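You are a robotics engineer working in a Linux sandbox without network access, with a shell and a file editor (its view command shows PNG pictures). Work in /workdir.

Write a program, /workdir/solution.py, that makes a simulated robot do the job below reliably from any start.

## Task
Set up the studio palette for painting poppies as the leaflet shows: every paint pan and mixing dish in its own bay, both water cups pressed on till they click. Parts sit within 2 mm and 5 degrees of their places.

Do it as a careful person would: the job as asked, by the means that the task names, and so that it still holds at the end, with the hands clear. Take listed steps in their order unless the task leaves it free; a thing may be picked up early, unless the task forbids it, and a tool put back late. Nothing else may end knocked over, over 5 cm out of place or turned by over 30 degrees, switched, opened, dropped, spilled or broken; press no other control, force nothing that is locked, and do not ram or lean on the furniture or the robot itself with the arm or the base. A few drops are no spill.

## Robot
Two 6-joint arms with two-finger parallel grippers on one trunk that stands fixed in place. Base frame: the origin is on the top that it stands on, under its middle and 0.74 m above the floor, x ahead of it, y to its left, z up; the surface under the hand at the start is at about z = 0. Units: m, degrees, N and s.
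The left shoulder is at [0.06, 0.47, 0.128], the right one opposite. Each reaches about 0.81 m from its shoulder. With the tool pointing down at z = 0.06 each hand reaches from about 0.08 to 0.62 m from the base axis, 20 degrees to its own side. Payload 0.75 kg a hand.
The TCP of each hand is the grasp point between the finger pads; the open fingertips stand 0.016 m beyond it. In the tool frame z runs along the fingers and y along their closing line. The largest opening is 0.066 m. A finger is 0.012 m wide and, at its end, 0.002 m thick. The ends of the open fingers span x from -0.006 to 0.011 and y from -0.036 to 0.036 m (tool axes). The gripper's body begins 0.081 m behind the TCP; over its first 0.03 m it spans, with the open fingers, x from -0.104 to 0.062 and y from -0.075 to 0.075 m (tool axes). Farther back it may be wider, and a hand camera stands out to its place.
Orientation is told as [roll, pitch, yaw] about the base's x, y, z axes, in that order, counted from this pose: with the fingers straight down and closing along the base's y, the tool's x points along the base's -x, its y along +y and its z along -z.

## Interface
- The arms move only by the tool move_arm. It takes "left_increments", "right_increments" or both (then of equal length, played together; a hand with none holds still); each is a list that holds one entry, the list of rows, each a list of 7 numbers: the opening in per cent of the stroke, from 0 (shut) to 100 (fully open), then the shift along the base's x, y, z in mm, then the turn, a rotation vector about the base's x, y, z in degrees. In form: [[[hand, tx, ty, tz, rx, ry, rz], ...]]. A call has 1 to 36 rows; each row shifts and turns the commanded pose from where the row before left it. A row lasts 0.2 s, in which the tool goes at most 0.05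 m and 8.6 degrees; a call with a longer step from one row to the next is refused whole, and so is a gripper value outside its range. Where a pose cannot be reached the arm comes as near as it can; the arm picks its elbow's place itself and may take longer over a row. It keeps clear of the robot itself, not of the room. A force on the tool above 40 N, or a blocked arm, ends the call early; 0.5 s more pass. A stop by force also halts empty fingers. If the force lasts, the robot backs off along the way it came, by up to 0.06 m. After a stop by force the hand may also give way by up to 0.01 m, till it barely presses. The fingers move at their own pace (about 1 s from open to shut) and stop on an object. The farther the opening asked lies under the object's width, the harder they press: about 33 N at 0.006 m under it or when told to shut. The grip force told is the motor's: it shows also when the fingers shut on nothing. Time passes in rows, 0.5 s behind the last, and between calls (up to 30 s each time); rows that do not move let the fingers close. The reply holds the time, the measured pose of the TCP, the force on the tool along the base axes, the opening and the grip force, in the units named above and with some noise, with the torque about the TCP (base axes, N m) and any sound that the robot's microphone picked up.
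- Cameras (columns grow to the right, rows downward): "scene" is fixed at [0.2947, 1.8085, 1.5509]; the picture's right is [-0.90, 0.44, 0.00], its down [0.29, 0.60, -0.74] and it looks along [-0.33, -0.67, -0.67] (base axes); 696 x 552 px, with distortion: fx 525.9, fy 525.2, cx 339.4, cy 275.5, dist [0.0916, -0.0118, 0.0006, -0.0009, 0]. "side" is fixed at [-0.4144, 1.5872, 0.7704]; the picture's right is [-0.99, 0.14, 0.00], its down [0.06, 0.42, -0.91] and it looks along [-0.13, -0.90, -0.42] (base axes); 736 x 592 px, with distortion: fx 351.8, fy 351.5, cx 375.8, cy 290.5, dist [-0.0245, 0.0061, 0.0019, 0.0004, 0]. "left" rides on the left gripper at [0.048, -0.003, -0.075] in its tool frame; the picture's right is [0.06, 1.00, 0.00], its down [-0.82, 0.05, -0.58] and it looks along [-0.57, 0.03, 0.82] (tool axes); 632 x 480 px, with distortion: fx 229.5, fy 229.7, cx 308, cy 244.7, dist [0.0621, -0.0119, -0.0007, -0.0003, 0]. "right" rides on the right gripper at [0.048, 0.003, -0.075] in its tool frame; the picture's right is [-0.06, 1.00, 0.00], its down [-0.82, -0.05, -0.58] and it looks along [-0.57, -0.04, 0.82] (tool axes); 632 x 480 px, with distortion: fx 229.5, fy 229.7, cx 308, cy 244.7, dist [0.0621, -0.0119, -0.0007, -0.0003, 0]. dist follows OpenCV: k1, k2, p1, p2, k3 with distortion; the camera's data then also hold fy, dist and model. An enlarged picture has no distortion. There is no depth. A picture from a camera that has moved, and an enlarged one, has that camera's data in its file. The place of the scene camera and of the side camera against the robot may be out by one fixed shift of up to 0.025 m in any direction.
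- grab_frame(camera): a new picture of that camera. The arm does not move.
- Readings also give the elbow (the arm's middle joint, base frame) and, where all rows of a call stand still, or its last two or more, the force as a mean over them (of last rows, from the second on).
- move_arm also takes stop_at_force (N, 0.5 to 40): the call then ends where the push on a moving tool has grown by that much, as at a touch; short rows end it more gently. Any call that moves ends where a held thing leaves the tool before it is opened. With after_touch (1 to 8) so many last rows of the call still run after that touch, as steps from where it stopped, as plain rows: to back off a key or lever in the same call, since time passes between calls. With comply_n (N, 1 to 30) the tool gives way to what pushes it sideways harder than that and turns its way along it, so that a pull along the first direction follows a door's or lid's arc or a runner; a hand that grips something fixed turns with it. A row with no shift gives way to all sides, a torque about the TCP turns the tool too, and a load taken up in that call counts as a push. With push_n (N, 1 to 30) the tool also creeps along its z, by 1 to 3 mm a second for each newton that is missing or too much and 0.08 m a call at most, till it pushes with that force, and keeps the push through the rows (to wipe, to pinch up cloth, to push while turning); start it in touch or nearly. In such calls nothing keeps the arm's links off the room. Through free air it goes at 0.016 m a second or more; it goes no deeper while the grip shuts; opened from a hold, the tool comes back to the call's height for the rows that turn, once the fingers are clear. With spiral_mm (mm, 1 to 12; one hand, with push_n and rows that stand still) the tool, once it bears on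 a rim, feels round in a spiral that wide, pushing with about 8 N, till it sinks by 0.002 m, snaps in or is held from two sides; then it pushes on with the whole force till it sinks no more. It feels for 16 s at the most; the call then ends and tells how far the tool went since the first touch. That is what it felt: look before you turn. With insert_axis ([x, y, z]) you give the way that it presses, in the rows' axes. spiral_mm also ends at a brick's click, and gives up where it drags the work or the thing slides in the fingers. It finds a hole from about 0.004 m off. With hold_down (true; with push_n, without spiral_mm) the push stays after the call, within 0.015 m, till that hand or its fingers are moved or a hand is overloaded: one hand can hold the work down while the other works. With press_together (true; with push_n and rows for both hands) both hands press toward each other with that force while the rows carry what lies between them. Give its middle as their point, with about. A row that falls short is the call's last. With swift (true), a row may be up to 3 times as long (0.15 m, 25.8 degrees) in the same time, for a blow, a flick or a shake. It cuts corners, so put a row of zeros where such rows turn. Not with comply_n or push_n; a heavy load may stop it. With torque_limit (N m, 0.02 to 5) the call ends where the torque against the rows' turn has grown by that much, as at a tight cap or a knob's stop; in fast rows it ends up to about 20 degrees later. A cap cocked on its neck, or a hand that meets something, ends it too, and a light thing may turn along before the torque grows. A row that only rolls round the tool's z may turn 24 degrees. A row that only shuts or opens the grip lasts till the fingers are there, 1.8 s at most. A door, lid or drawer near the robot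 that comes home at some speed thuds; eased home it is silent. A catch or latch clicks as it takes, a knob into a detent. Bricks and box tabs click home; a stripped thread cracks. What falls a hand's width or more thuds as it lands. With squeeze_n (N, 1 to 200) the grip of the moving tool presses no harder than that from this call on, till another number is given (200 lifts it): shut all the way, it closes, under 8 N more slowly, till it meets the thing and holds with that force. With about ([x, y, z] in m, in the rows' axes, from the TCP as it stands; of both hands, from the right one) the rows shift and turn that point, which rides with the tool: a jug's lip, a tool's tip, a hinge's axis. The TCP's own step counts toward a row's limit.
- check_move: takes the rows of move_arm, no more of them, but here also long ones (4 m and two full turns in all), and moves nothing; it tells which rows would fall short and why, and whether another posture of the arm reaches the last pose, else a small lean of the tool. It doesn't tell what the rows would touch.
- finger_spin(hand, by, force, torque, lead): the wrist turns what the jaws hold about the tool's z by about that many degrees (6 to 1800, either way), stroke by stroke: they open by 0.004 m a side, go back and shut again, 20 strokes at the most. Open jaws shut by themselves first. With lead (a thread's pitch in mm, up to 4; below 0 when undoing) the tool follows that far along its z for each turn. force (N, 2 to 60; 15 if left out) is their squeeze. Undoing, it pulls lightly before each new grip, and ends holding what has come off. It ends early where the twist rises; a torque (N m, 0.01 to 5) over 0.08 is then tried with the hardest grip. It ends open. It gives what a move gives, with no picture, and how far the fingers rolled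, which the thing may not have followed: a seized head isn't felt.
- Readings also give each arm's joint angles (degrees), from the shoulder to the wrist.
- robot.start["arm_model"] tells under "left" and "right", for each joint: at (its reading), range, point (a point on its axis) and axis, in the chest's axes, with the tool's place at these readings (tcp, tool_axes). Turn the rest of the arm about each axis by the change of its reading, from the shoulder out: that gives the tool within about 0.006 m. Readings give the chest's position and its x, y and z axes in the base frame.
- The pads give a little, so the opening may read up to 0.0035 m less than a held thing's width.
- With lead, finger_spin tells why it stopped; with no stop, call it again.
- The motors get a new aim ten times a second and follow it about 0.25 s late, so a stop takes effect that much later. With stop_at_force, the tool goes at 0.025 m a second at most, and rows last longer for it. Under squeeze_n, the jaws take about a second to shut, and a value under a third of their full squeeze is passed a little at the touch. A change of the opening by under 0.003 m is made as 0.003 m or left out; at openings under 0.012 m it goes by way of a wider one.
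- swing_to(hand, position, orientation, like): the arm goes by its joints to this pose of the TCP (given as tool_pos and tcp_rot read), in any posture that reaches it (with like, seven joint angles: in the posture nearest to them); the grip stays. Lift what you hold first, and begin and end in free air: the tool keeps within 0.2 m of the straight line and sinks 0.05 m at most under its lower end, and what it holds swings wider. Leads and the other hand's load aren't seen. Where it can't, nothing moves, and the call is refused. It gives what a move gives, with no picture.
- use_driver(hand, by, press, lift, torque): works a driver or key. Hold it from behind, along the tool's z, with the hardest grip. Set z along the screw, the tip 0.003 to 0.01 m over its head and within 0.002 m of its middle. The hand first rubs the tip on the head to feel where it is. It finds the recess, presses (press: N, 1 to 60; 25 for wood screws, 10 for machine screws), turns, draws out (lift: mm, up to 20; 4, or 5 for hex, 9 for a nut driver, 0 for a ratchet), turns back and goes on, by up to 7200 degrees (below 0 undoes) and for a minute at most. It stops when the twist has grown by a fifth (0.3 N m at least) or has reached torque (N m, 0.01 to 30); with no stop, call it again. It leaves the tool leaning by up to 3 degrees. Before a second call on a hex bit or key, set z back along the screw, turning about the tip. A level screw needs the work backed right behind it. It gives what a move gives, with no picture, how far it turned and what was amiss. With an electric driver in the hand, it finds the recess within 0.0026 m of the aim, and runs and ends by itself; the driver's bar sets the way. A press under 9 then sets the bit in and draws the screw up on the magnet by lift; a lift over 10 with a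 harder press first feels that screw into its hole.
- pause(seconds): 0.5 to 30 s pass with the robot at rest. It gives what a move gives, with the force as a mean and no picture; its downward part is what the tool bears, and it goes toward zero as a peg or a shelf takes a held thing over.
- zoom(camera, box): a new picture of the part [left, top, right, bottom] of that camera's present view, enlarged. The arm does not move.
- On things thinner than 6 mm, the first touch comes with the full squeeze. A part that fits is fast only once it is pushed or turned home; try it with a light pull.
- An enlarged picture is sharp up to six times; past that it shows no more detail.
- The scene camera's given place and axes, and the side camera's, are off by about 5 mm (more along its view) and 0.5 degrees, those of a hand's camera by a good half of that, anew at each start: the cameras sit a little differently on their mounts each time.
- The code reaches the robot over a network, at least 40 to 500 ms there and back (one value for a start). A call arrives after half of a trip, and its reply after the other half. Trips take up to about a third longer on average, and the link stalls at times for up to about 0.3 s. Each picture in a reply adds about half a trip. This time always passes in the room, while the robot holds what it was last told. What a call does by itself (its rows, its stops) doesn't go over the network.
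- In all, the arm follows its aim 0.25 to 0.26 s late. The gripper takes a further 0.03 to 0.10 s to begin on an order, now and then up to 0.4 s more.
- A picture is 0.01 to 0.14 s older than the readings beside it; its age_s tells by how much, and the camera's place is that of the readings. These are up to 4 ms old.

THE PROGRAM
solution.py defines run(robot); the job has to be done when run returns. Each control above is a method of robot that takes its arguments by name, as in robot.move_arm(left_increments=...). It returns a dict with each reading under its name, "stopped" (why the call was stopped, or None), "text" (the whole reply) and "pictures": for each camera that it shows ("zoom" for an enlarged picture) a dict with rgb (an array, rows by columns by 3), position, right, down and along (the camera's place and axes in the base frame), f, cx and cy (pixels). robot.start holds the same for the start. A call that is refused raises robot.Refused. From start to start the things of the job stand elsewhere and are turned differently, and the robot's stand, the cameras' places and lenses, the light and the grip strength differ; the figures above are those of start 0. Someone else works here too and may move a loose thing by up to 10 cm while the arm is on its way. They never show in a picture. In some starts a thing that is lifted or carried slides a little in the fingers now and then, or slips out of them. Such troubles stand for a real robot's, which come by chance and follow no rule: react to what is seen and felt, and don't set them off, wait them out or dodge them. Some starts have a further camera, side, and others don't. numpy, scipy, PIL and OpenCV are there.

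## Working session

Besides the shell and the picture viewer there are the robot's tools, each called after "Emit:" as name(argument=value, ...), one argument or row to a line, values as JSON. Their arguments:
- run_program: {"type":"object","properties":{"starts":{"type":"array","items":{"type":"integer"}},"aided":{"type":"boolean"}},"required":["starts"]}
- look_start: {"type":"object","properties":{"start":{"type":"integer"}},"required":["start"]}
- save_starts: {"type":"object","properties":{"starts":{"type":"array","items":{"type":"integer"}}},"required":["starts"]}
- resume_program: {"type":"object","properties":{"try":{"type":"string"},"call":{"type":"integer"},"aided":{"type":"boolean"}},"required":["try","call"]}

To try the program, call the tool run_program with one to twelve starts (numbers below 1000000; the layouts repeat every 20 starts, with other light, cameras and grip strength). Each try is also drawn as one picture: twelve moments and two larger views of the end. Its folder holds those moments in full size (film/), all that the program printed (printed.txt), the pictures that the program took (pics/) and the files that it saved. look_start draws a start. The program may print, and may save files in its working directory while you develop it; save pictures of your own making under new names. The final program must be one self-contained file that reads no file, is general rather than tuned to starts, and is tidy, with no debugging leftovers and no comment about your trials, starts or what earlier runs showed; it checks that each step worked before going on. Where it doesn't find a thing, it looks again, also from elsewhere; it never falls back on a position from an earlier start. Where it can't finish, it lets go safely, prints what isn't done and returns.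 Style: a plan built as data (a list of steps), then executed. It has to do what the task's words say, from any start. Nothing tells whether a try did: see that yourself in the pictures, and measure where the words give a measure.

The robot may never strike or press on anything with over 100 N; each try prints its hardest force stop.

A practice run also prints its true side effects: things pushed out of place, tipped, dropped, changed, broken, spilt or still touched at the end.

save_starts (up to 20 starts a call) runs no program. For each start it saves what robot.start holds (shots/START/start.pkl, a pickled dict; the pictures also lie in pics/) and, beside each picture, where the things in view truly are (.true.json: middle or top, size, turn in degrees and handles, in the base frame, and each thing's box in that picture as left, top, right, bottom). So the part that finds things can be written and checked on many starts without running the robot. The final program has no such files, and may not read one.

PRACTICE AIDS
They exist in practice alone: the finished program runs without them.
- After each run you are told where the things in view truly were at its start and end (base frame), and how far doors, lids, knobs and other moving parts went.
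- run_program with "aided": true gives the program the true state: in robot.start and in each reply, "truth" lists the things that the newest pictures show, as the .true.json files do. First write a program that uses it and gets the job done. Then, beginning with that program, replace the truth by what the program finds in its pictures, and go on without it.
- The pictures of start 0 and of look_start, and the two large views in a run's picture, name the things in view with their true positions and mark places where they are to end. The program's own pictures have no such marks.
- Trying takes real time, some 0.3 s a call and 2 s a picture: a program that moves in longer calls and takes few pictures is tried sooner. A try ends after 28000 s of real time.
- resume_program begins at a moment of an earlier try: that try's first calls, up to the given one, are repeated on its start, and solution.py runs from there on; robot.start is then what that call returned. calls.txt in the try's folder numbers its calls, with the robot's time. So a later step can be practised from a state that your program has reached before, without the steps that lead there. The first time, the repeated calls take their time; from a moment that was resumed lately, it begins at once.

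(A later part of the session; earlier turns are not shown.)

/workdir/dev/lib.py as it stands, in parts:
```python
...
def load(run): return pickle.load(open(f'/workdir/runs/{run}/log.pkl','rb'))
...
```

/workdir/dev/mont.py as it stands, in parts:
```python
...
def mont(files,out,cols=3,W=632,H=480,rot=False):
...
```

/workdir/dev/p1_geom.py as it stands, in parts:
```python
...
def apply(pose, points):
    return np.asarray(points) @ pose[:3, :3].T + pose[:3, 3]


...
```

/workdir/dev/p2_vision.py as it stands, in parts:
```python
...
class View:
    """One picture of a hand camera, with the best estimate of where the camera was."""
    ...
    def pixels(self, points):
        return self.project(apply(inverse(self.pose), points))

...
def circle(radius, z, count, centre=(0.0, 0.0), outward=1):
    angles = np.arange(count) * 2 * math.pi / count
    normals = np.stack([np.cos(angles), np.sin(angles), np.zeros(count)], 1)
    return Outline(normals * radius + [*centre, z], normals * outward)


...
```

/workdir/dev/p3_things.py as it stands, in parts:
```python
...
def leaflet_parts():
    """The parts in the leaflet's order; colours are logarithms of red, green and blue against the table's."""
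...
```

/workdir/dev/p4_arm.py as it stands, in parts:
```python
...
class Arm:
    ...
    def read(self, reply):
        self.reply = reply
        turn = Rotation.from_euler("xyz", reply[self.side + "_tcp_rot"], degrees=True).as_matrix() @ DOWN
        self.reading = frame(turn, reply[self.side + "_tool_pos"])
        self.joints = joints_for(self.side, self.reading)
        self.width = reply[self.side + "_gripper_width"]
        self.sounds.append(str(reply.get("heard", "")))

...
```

Emit:
run_program(
  starts=[8,6,3],
  aided=true,
)

```text
start 8: the program did not end by itself; ended at 171 s after 76 calls; force stops 0; side effects: none; picture: runs/016_start8/film.png
truly, at the start (base frame, m): studio palette middle [0.376, -0.011, 0.01], turned -90.0 degrees; scarlet paint pan middle [0.187, -0.064, 0.008], turned -152.0 degrees; rose paint pan middle [0.207, 0.007, 0.008], turned -20.0 degrees; sienna paint pan middle [0.496, 0.249, 0.008], turned -100.0 degrees; orange paint pan middle [0.456, -0.399, 0.008], turned 104.0 degrees; lemon paint pan middle [0.099, 0.119, 0.008], turned 73.0 degrees; grey paint pan middle [0.148, -0.312, 0.008], turned -99.0 degrees; ultramarine paint pan middle [0.361, -0.241, 0.008], turned -118.0 degrees; turquoise paint pan middle [0.237, 0.334, 0.008], turned 4.0 degrees; sap green paint pan middle [0.241, 0.199, 0.008], turned 138.0 degrees; violet paint pan middle [0.113, -0.135, 0.008], turned -17.0 degrees; plain mixing dish middle [0.332, 0.271, 0.008], turned 58.0 degrees; divided mixing dish middle [0.433, -0.29, 0.008], turned -96.0 degrees; clip-on water cup middle [0.196, -0.149, 0.019], turned -93.0 degrees; clip-on water cup middle [0.221, 0.073, 0.019], turned 174.0 degrees; palette leaflet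 middle [0.593, -0.034, 0.133], turned -89.0 degrees
truly, at the end (base frame, m): studio palette middle [0.376, -0.011, 0.01], turned -90.0 degrees; scarlet paint pan middle [0.187, -0.064, 0.008], turned -152.0 degrees; rose paint pan middle [0.207, 0.007, 0.008], turned -20.0 degrees; sienna paint pan middle [0.496, 0.249, 0.008], turned -100.0 degrees; orange paint pan middle [0.456, -0.399, 0.008], turned 104.0 degrees; lemon paint pan middle [0.099, 0.119, 0.008], turned 73.0 degrees; grey paint pan middle [0.148, -0.312, 0.008], turned -99.0 degrees; ultramarine paint pan middle [0.361, -0.241, 0.008], turned -118.0 degrees; turquoise paint pan middle [0.237, 0.334, 0.008], turned 4.0 degrees; sap green paint pan middle [0.241, 0.199, 0.008], turned 138.0 degrees; violet paint pan middle [0.113, -0.135, 0.008], turned -17.0 degrees; plain mixing dish middle [0.332, 0.271, 0.008], turned 58.0 degrees; divided mixing dish middle [0.433, -0.29, 0.008], turned -96.0 degrees; clip-on water cup middle [0.196, -0.149, 0.019], turned -93.0 degrees; clip-on water cup middle [0.221, 0.073, 0.019], turned 174.0 degrees; medium poppy stem middle [0.396, 0.452, 0.076], turned -90.0 degrees

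start 6: the program ran to its end; ended at 195 s after 79 calls; force stops 0; side effects: none; picture: runs/016_start6/film.png
truly, at the start (base frame, m): studio palette middle [0.309, 0.02, 0.01], turned -2.0 degrees; scarlet paint pan middle [0.329, -0.165, 0.008], turned 46.0 degrees; rose paint pan middle [0.454, 0.371, 0.008], turned -101.0 degrees; sienna paint pan middle [0.193, 0.261, 0.008], turned 97.0 degrees; orange paint pan middle [0.402, -0.245, 0.008], turned -84.0 degrees; lemon paint pan middle [0.238, 0.169, 0.008], turned 146.0 degrees; grey paint pan middle [0.147, -0.326, 0.008], turned -175.0 degrees; ultramarine paint pan middle [0.189, -0.153, 0.008], turned -139.0 degrees; turquoise paint pan middle [0.35, 0.352, 0.008], turned 124.0 degrees; sap green paint pan middle [0.449, 0.296, 0.008], turned -11.0 degrees; violet paint pan middle [0.332, -0.229, 0.008], turned 130.0 degrees; plain mixing dish middle [0.458, 0.194, 0.008], turned -1.0 degrees; divided mixing dish middle [0.509, -0.351, 0.008], turned 137.0 degrees; clip-on water cup middle [0.608, 0.266, 0.019], turned 155.0 degrees; clip-on water cup middle [0.145, -0.22, 0.019], turned 140.0 degrees; palette leaflet middle [0.642, -0.015, 0.133], turned -90.0 degrees
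truly, at the end (base frame, m): studio palette middle [0.309, 0.02, 0.01], turned -2.0 degrees; scarlet paint pan middle [0.415, -0.141, 0.008], turned 49.0 degrees; rose paint pan middle [0.454, 0.371, 0.008], turned -101.0 degrees; sienna paint pan middle [0.193, 0.261, 0.008], turned 97.0 degrees; orange paint pan middle [0.402, -0.245, 0.008], turned -84.0 degrees; lemon paint pan middle [0.238, 0.169, 0.008], turned 146.0 degrees; grey paint pan middle [0.147, -0.326, 0.008], turned -175.0 degrees; ultramarine paint pan middle [0.189, -0.153, 0.008], turned -139.0 degrees; turquoise paint pan middle [0.35, 0.352, 0.008], turned 124.0 degrees; sap green paint pan middle [0.449, 0.296, 0.008], turned -11.0 degrees; violet paint pan middle [0.332, -0.229, 0.008], turned 130.0 degrees; plain mixing dish middle [0.458, 0.194, 0.008], turned -1.0 degrees; divided mixing dish middle [0.509, -0.351, 0.008], turned 137.0 degrees; clip-on water cup middle [0.608, 0.266, 0.019], turned 155.0 degrees; clip-on water cup middle [0.145, -0.22, 0.019], turned 140.0 degrees; medium poppy stem middle [0.446, 0.452, 0.076], turned -90.0 degrees
  79 TROUBLE the scarlet pan is not where it was
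  79 Traceback (most recent call last):
  File "solution.py", line 1502, in run
    try: _run(robot)
         ~~~~^^^^^^^
  File "solution.py", line 1424, in run
    job.seat(part)
    ~~~~~~~~^^^^^^
  File "solution.py", line 1294, in seat
    grips = self.take(part)
  File "solution.py", line 1309, in take
    raise Trouble(f"the {part.name} is not where it was")
<run_path>.Trouble: the scarlet pan is not where it was

  79 END seated 0 pics 36 t None real 145.49

start 3: the program ran to its end; ended at 450 s after 207 calls; force stops 0; side effects: pan grey is still touched; picture: runs/016_start3/film.png
truly, at the start (base frame, m): studio palette middle [0.195, -0.014, 0.01], turned -170.0 degrees; scarlet paint pan middle [0.287, -0.343, 0.008], turned -169.0 degrees; rose paint pan middle [0.471, -0.021, 0.008], turned 9.0 degrees; sienna paint pan middle [0.453, 0.126, 0.008], turned -10.0 degrees; orange paint pan middle [0.385, 0.012, 0.008], turned 136.0 degrees; lemon paint pan middle [0.496, 0.215, 0.008], turned -148.0 degrees; grey paint pan middle [0.49, -0.142, 0.008], turned -148.0 degrees; ultramarine paint pan middle [0.411, -0.266, 0.008], turned 173.0 degrees; turquoise paint pan middle [0.134, 0.199, 0.008], turned -45.0 degrees; sap green paint pan middle [0.228, 0.177, 0.008], turned -129.0 degrees; violet paint pan middle [0.284, -0.435, 0.008], turned 123.0 degrees; plain mixing dish middle [0.346, 0.367, 0.008], turned -20.0 degrees; divided mixing dish middle [0.512, -0.293, 0.008], turned 164.0 degrees; clip-on water cup middle [0.411, -0.097, 0.019], turned 9.0 degrees; clip-on water cup middle [0.354, -0.193, 0.019], turned -55.0 degrees; palette leaflet middle [0.642, -0.011, 0.133], turned -92.0 degrees
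truly, at the end (base frame, m): studio palette middle [0.195, -0.013, 0.01], turned -170.0 degrees; scarlet paint pan middle [0.303, -0.057, 0.015], turned 10.0 degrees; rose paint pan middle [0.267, -0.063, 0.015], turned 9.0 degrees; sienna paint pan middle [0.232, -0.07, 0.015], turned 10.0 degrees; orange paint pan middle [0.197, -0.076, 0.015], turned -170.0 degrees; lemon paint pan middle [0.161, -0.081, 0.015], turned -170.0 degrees; grey paint pan middle [0.284, 0.066, 0.029], turned 9.0 degrees; ultramarine paint pan middle [0.411, -0.266, 0.008], turned 173.0 degrees; turquoise paint pan middle [0.134, 0.199, 0.008], turned -45.0 degrees; sap green paint pan middle [0.228, 0.177, 0.008], turned -129.0 degrees; violet paint pan middle [0.284, -0.435, 0.008], turned 123.0 degrees; plain mixing dish middle [0.346, 0.367, 0.008], turned -20.0 degrees; divided mixing dish middle [0.512, -0.293, 0.008], turned 164.0 degrees; clip-on water cup middle [0.411, -0.097, 0.019], turned 9.0 degrees; clip-on water cup middle [0.354, -0.193, 0.019], turned -55.0 degrees; medium poppy stem middle [0.446, 0.452, 0.076], turned -90.0 degrees
 207 TROUBLE the grey pan does not go into its bay
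 207 Traceback (most recent call last):
  File "solution.py", line 1502, in run
    try: _run(robot)
         ~~~~^^^^^^^
  File "solution.py", line 1424, in run
    job.seat(part)
    ~~~~~~~~^^^^^^
  File "solution.py", line 1295, in seat
    if self.deliver(grips):
       ~~~~~~~~~~~~^^^^^^^
  File "solution.py", line 1342, in deliver
    (self.press_on if isinstance(part, Cup) else self.ease_in)(hold, pose)
    ~~~~~~~~~~~~~~~~~~~~~~~~~~~~~~~~~~~~~~~~~~~~~~~~~~~~~~~~~~^^^^^^^^^^^^
  File "solution.py", line 1379, in ease_in
    raise Trouble(f"the {hold.part.name} does not go into its bay")
<run_path>.Trouble: the grey pan does not go into its bay

 207 END seated 5 pics 69 t 449.60 real 324.56
```

```bash
cd /workdir; ls runs/016_start8; cat runs/016_start8/printed.txt | tail; tail -5 runs/016_start8/calls.txt | cut -c1-200; free -m; sed -n '/grip scarlet/,$p' runs/016_start3/trace.txt | cut -c1-150
```

```text
calls.txt
film
film.png
pics
printed.txt
solution.py
72 162.6 s grab_frame
73 166.4 s move_arm
74 166.5 s grab_frame
75 170.4 s move_arm
76 170.5 s grab_frame
               total        used        free      shared  buff/cache   available
Mem:            3984         355        3630          13         217        3629
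Swap:              0           0           0
  76 grip scarlet pan right 0 26.00 True [286.0 -346.0 0.0 0.0 0.0 12.0]
  77      free [-0.7 -0.4 2.0]
  78      free [-1.4 0.8 0.1]
  79    fit scarlet pan 92 1.00 [0.3 -0.4 2.2 -0.0 0.0 0.9]
  80      free [-0.6 -0.6 0.7]
  80    settle True [-0.6 -0.6 0.7]
  81      free [0.2 -0.4 0.8]
  81    settle True [0.2 -0.4 0.8]
  83    fit scarlet pan 92 0.95 [-0.8 0.2 0.9 -0.1 0.0 -0.1]
  83    fit scarlet pan 92 0.93 [-0.0 -0.3 0.2 -0.6 0.1 0.0]
  83   held [0.9 1.2 1.0 -0.3 -0.0 0.2] w 24.90
  84      free [-0.0 -0.4 0.4]
  85      free [-0.8 -0.5 0.4]
  86    fit scarlet pan 92 1.00 [0.0 0.0 -0.0 -0.0 0.0 -0.0]
  86   slid [0.0 0.0 -0.0 -0.0 0.0 -0.0] w 24.90
  87    palette 272 0.96 [-0.1 -0.3 0.2 0.0 -0.0 -0.0]
  88      free [1.0 -0.4 0.2]
  88    bring [-1.0 0.6 0.2] [0.1 0.2 -0.1] z 13.24 F [8.4 12.6 -2.6]
  88    settle True [1.0 -0.4 0.2]
  89    bring [-0.7 -0.3 2.8] [-0.3 0.1 -0.1] z 6.34 F [-4.4 -7.5 10.2]
  90    bring [-1.7 -3.1 1.8] [-0.5 0.4 -0.1] z 3.79 F [2.1 3.4 5.9]
  91    bring [0.1 0.2 1.1] [0.1 -0.2 0.1] z 0.58 F [-8.5 -14.8 1.6]
  93      free [0.6 0.4 2.0]
  94    palette 322 1.00 [0.1 0.1 0.1 0.0 -0.0 -0.1]
  95    fit scarlet pan 92 1.00 [-0.1 -0.1 1.4 -0.1 -0.0 0.0]
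  95 grip rose pan right 18 36.00 True [474.0 -26.0 0.0 0.0 0.0 12.0]
  96      free [0.1 0.2 -0.8]
  97    fit rose pan 92 1.00 [-0.7 0.3 1.4 0.0 0.0 -0.5]
  98      free [-0.3 -1.2 -3.3]
  99      free [0.3 -0.1 0.2]
  99    settle True [0.3 -0.1 -1.3]
 100      free [-0.9 0.5 -1.6]
 101      free [-0.7 -0.3 -0.8]
 102      free [-0.3 1.3 0.8]
 102    settle True [-0.3 1.3 0.2]
 104    fit rose pan 92 1.00 [0.7 1.3 1.4 -0.0 -0.0 0.4]
 104    fit rose pan 92 1.00 [-0.0 -0.0 0.1 -0.2 0.0 -0.1]
 104   held [0.3 -1.0 -2.9 -0.3 0.2 0.1] w 35.00
 105      free [0.9 0.9 0.9]
 106      free [-1.4 0.0 -1.1]
 107    fit rose pan 92 1.00 [-0.2 0.0 0.0 0.2 0.3 0.1]
 107   slid [-0.2 0.0 0.0 0.2 0.3 0.1] w 35.00
 108    palette 291 1.00 [-0.1 0.3 0.4 -0.1 -0.0 0.1]
 109      free [-0.9 -0.3 -0.1]
 109    bring [-0.8 -0.2 -0.2] [0.0 -0.1 -0.0] z 12.88 F [0.1 2.3 3.7]
 109    settle True [-0.9 -0.3 -0.1]
 110    bring [0.0 2.2 2.6] [0.4 -0.1 0.2] z 6.26 F [-0.5 0.6 11.0]
 111    bring [-2.0 1.9 1.1] [0.1 0.0 0.1] z 3.08 F [-1.4 0.1 8.9]
 112    bring [0.6 -0.8 0.7] [-0.1 -0.2 -0.1] z 0.19 F [-2.3 -8.7 3.6]
 114      free [-0.2 0.9 0.8]
 115    palette 340 1.00 [-0.0 -0.1 0.3 -0.1 -0.0 -0.0]
 116    fit rose pan 92 1.00 [0.1 -0.1 0.8 0.0 -0.1 -0.3]
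 116 grip sienna pan left 10 36.00 True [456.0 122.0 0.0 0.0 0.0 -12.0]
 117      free [0.7 -0.5 0.2]
 118      free [0.7 -0.2 -2.8]
 119    fit sienna pan 92 1.00 [-0.3 -0.1 -0.2 0.0 0.1 1.2]
 120      free [-1.9 1.5 -1.9]
 121      free [-1.0 0.5 -1.8]
 122      free [-0.5 -0.6 -1.7]
 123      free [0.1 0.3 0.0]
 123    settle True [0.1 0.3 -1.5]
 124      free [0.9 0.5 -0.3]
 124    settle True [0.9 0.5 -0.3]
 126    fit sienna pan 92 0.84 [0.4 2.0 -0.5 0.0 0.2 0.2]
 126    fit sienna pan 92 0.91 [-0.2 -0.0 0.0 -0.1 0.7 0.2]
 126   held [-0.8 0.4 0.9 -0.2 0.0 -0.1] w 35.00
 127      free [0.2 -1.1 1.6]
 128      free [-2.6 -1.5 -0.9]
 129    fit sienna pan 92 1.00 [-0.2 0.1 0.2 0.4 1.4 -0.3]
 129   slid [-0.2 0.1 0.2 0.4 1.4 -0.3] w 35.00
 130    palette 343 0.93 [-0.1 0.3 0.7 -0.1 0.0 0.0]
 131      free [2.2 -0.6 0.9]
 131    bring [1.8 -1.1 1.0] [0.0 0.1 0.0] z 13.88 F [6.9 -23.4 -1.6]
 132      free [-0.1 -0.6 1.3]
 133      free [0.2 0.8 -1.6]
 133    settle True [0.2 0.8 -0.8]
 134    bring [-0.5 -0.4 2.9] [-0.0 0.1 -0.2] z 6.46 F [2.3 -4.3 11.8]
 135    bring [-1.6 -1.6 0.8] [-0.5 0.3 -0.4] z 2.66 F [-2.8 6.4 6.0]
 136    bring [0.2 -0.2 0.8] [-0.3 0.1 -0.0] z 0.26 F [-4.5 20.9 -0.1]
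 138      free [-0.6 -0.4 2.2]
 139    palette 406 0.94 [-0.1 -0.4 0.6 -0.1 0.0 0.0]
 140    fit sienna pan 92 1.00 [-0.1 0.2 -0.1 -0.0 -0.1 0.0]
 140 grip orange pan left 0 36.00 True [386.0 8.0 0.0 0.0 0.0 138.0]
 142      free [1.1 1.5 1.4]
 143    fit orange pan 92 1.00 [-0.5 0.1 1.2 0.0 -0.2 0.1]
 144      free [1.2 -0.2 -1.1]
 144    settle True [1.2 -0.2 -1.1]
 145      free [-0.2 0.1 -0.6]
 145    settle True [-0.2 0.1 -0.6]
 147    fit orange pan 92 0.72 [0.2 0.2 0.1 0.0 -0.1 -0.0]
 147    fit orange pan 92 1.00 [1.5 -0.0 0.1 -0.1 -4.2 -0.0]
 147   held [-1.1 0.4 1.0 -0.0 0.1 -0.1] w 35.00
 148      free [-0.1 -0.2 0.8]
 149      free [-0.2 0.5 1.3]
 150    fit orange pan 92 0.99 [-1.8 -0.1 0.2 -0.2 5.0 -0.1]
 150   slid [-1.8 -0.1 0.2 -0.2 5.0 -0.1] w 35.00
 151    palette 311 0.86 [-0.2 0.4 0.2 -0.0 -0.0 -0.0]
 152      free [0.3 1.6 -1.1]
 152    bring [-0.4 -1.8 -1.0] [-0.3 -0.0 0.3] z 11.85 F [5.4 -22.3 -1.8]
 153      free [-0.2 0.2 -0.1]
 153    settle True [-0.2 0.2 -0.8]
 154    bring [1.2 -2.6 0.6] [-0.0 0.1 -0.2] z 3.67 F [0.5 -2.4 4.4]
 155    bring [-3.5 1.4 1.7] [0.7 0.4 0.4] z 3.82 F [-1.3 11.9 1.5]
 156    bring [0.1 -0.1 1.9] [0.2 0.2 -0.1] z 1.43 F [-5.9 20.9 1.0]
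 158      free [0.0 -0.3 2.2]
 159    palette 405 0.88 [0.4 -1.3 0.3 -0.0 -0.0 -0.2]
 160    fit orange pan 92 1.00 [-0.6 -0.4 1.3 -0.0 -0.2 -0.0]
 160 grip lemon pan left 10 36.00 True [500.0 210.0 0.0 0.0 0.0 30.0]
 161      free [1.2 2.0 0.5]
 162    fit lemon pan 92 1.00 [-0.5 -0.3 0.8 -0.0 0.0 1.0]
 163      free [0.6 0.3 -1.5]
 163    settle True [0.6 0.3 -1.5]
 164      free [-0.7 -0.2 -0.5]
 164    settle True [-0.7 -0.2 -0.5]
 166    fit lemon pan 92 1.00 [0.4 1.3 0.3 0.0 -0.2 -0.7]
 166    fit lemon pan 92 1.00 [0.1 0.0 -0.1 0.0 -0.2 0.0]
 166   held [0.5 0.4 3.5 -0.1 -0.1 -0.3] w 35.00
 167      free [0.1 0.7 0.4]
 168    MISS left [-3.9 -1.9 3.4] [-0.4 0.1 -0.9 -0.1 0.6 -0.3]
 169    fit lemon pan 92 1.00 [-0.2 0.0 0.1 0.2 0.2 0.1]
 169   slid [-0.2 0.0 0.1 0.2 0.2 0.1] w 35.00
 170    palette 320 0.87 [0.0 0.0 0.7 -0.2 -0.0 -0.0]
 171      free [-1.7 0.7 -1.7]
 171    bring [-1.3 1.1 -1.8] [-0.0 -0.1 0.2] z 11.32 F [2.3 -20.7 -1.3]
 172      free [-0.2 0.2 -1.1]
 173      free [0.2 0.4 0.3]
 173    settle True [0.2 0.4 -0.5]
 174    bring [2.0 1.3 2.5] [0.0 -0.2 0.3] z 5.54 F [-1.5 11.7 7.9]
 175    bring [-2.7 -2.0 1.6] [-0.6 0.2 -0.4] z 3.60 F [-1.5 7.2 4.3]
 176    bring [0.4 -0.4 1.9] [-0.2 0.1 0.0] z 1.41 F [-1.4 21.8 -0.1]
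 178      free [-1.4 0.5 -0.9]
 179    palette 365 0.91 [0.1 -0.0 0.5 -0.2 -0.0 0.0]
 180    fit lemon pan 92 1.00 [0.4 -0.3 0.7 -0.0 -0.0 -0.0]
 180 grip grey pan right -12 26.00 True [490.0 -146.0 0.0 0.0 0.0 30.0]
 182      free [0.0 0.3 -2.8]
 183      free [-0.9 -0.7 -2.9]
 184    fit grey pan 92 1.00 [-0.0 -0.2 3.1 0.1 -0.0 0.8]
 185      free [-0.5 0.8 -1.7]
 185    settle True [-0.5 0.8 -1.7]
 186      free [-0.0 -0.6 -0.5]
 186    settle True [-0.0 -0.6 -0.5]
 188    fit grey pan 92 0.98 [-1.1 -0.4 1.4 -0.1 -0.0 0.1]
 188    fit grey pan 92 0.97 [0.0 -0.4 0.4 -1.4 -0.1 -0.0]
 188   held [0.9 0.7 2.0 -0.1 0.0 0.2] w 24.90
 189      free [1.0 -1.1 2.3]
 190      free [0.7 -0.4 0.2]
 191    fit grey pan 92 1.00 [-0.7 1.1 0.5 3.7 2.7 0.2]
 191   slid [-0.7 1.1 0.5 3.7 2.7 0.1] w 24.90
 192    palette 284 0.96 [0.1 -0.5 0.3 0.0 -0.0 -0.1]
 193      free [0.6 -0.2 1.6]
 193    bring [-0.8 0.4 1.4] [-0.1 -0.0 -0.1] z 14.56 F [8.6 18.1 -1.1]
 194      free [0.7 -0.2 0.1]
 194    settle True [0.7 -0.2 0.9]
 195    bring [-0.8 -0.8 3.8] [-0.5 0.2 0.1] z 7.29 F [-0.5 -3.5 11.0]
 196    bring [-3.2 0.8 5.0] [-0.4 0.3 0.2] z 6.98 F [2.0 3.4 12.6]
 197    bring [-4.5 2.4 4.6] [0.0 0.2 0.1] z 6.85 F [1.1 0.1 15.2]
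 198    bring [-6.2 4.0 3.8] [-0.0 0.2 -0.3] z 6.47 F [3.9 2.6 13.7]
 199    bring [-0.3 -2.3 3.3] [0.1 0.0 -0.1] z 16.05 F [5.5 12.6 -3.5]
 200      free [-0.5 0.3 -0.3]
 200    bring [0.6 -0.3 -0.2] [-0.0 -0.2 -0.0] z 12.71 F [9.0 16.6 -2.7]
 200    settle True [-0.5 0.3 -0.3]
 201    bring [-0.5 -2.1 5.1] [-0.6 0.1 0.0] z 8.81 F [-0.7 -2.8 10.3]
 202    bring [-1.0 -1.1 2.6] [0.1 -0.1 0.1] z 15.77 F [1.0 2.7 -7.3]
 203      free [-0.2 1.1 0.4]
 203    bring [0.1 -1.1 0.6] [-0.2 0.0 0.2] z 13.46 F [-11.4 -19.5 -1.4]
 203    settle True [-0.2 1.1 0.4]
 204    bring [0.9 -1.1 4.5] [-0.6 -0.2 -0.1] z 7.96 F [-7.2 -11.0 6.7]
 205    bring [1.8 1.0 6.7] [-0.2 0.1 0.5] z 8.44 F [0.1 -3.8 12.5]
 206    bring [2.5 1.8 7.0] [-0.2 -0.3 0.5] z 8.92 F [1.1 0.0 17.5]
 207    bring [0.8 0.9 1.0] [0.2 -0.2 -0.0] z 14.21 F [1.8 2.3 -6.7]
 207 TROUBLE the grey pan does not go into its bay
 207 Traceback (most recent call last):
  File "solution.py", line 1502, in run
    try: _run(robot)
         ~~~~^^^^^^^
  File "solution.py", line 1424, in run
    job.seat(part)
    ~~~~~~~~^^^^^^
  File "solution.py", line 1295, in seat
    if self.deliver(grips):
       ~~~~~~~~~~~~^^^^^^^
  File "solution.py", line 1342, in deliver
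    (self.press_on if isinstance(part, Cup) else self.ease_in)(hold, pose)
    ~~~~~~~~~~~~~~~~~~~~~~~~~~~~~~~~~~~~~~~~~~~~~~~~~~~~~~~~~~^^^^^^^^^^^^
  File "solution.py", line 1379, in ease_in
    raise Trouble(f"the {hold.part.name} does not go into its bay")
<run_path>.Trouble: the grey pan does not go into its bay

 207 END seated 5 pics 69 t 449.60 real 324.56
```

```bash
cd /workdir; cat >> dev/lib.py <<'E'

def views_of(run):
    out={}
    for e in load(run):
        if e['name']=='view':
            p=dict(e['pic']); p['rgb']=cv2.imdecode(np.frombuffer(p['rgb'],np.uint8),1); v=View(p,masked=not e['zoom'])
            v.pose,v.tool,v.joints,v.tint,v.e=e['pose'],e['tool'],e['joints'],e['tint'],e; out[e['n']]=v
    return out
def view_of(L,n):
    e=[e for e in L if e['name']=='view' and e['n']==n][0]
    p=dict(e['pic']); p['rgb']=cv2.imdecode(np.frombuffer(p['rgb'],np.uint8),1); v=View(p,masked=not e['zoom'])
    v.pose,v.tool,v.joints,v.tint,v.e=e['pose'],e['tool'],e['joints'],e['tint'],e; return v
def show(run,ns,path='v/a.png',cols=3,W=520,H=395,marks=True):
    L=load(run); ims=[]; P={p.name:p for p in leaflet_parts()}
    for n in ns:
        v=view_of(L,n); im=np.ascontiguousarray(v.rgb.astype(np.uint8))
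        for f,c in zip([e for e in L if e['name']=='fit' and e['n']==n],((0,255,0),(255,0,255),(0,255,255))):
            for u in v.pixels(apply(f['pose'],P[f['part']].rim.points))[::2] if marks else []: cv2.circle(im,(int(u[0]*8),int(u[1]*8)),8,c,-1,cv2.LINE_AA,3)
        cv2.putText(im,f'{run} {n} {v.e["by"][-4]}',(5,18),cv2.FONT_HERSHEY_SIMPLEX,.6,(255,255,0),2); ims.append(im)
    mont(ims,path,cols,W=W,H=H)
E
cat dev/mont.py; python3 -c "
exec(open('dev/lib.py').read())
show('016_start3',[147,150,126,188,191,184])"
```

```text
import sys
from PIL import Image, ImageDraw
def mont(files,out,cols=3,W=632,H=480,rot=False):
    rows=(len(files)+cols-1)//cols
    M=Image.new('RGB',(W*cols,H*rows))
    for i,f in enumerate(files):
        im=(Image.open(f) if isinstance(f,str) else Image.fromarray(f)).convert('RGB')
        s=min(W/im.width,H/im.height)
        if abs(s-1)>0.01: im=im.resize((int(im.width*s),int(im.height*s)),Image.LANCZOS)
        if rot: im=im.rotate(180)
        if isinstance(f,str): ImageDraw.Draw(im).text((3,3),f.split('/')[-1],fill=(255,0,0))
        M.paste(im,((i%cols)*W,(i//cols)*H))
    M.save(out)
if __name__=='__main__':
    mont(sys.argv[3:],sys.argv[1],int(sys.argv[2]))
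```

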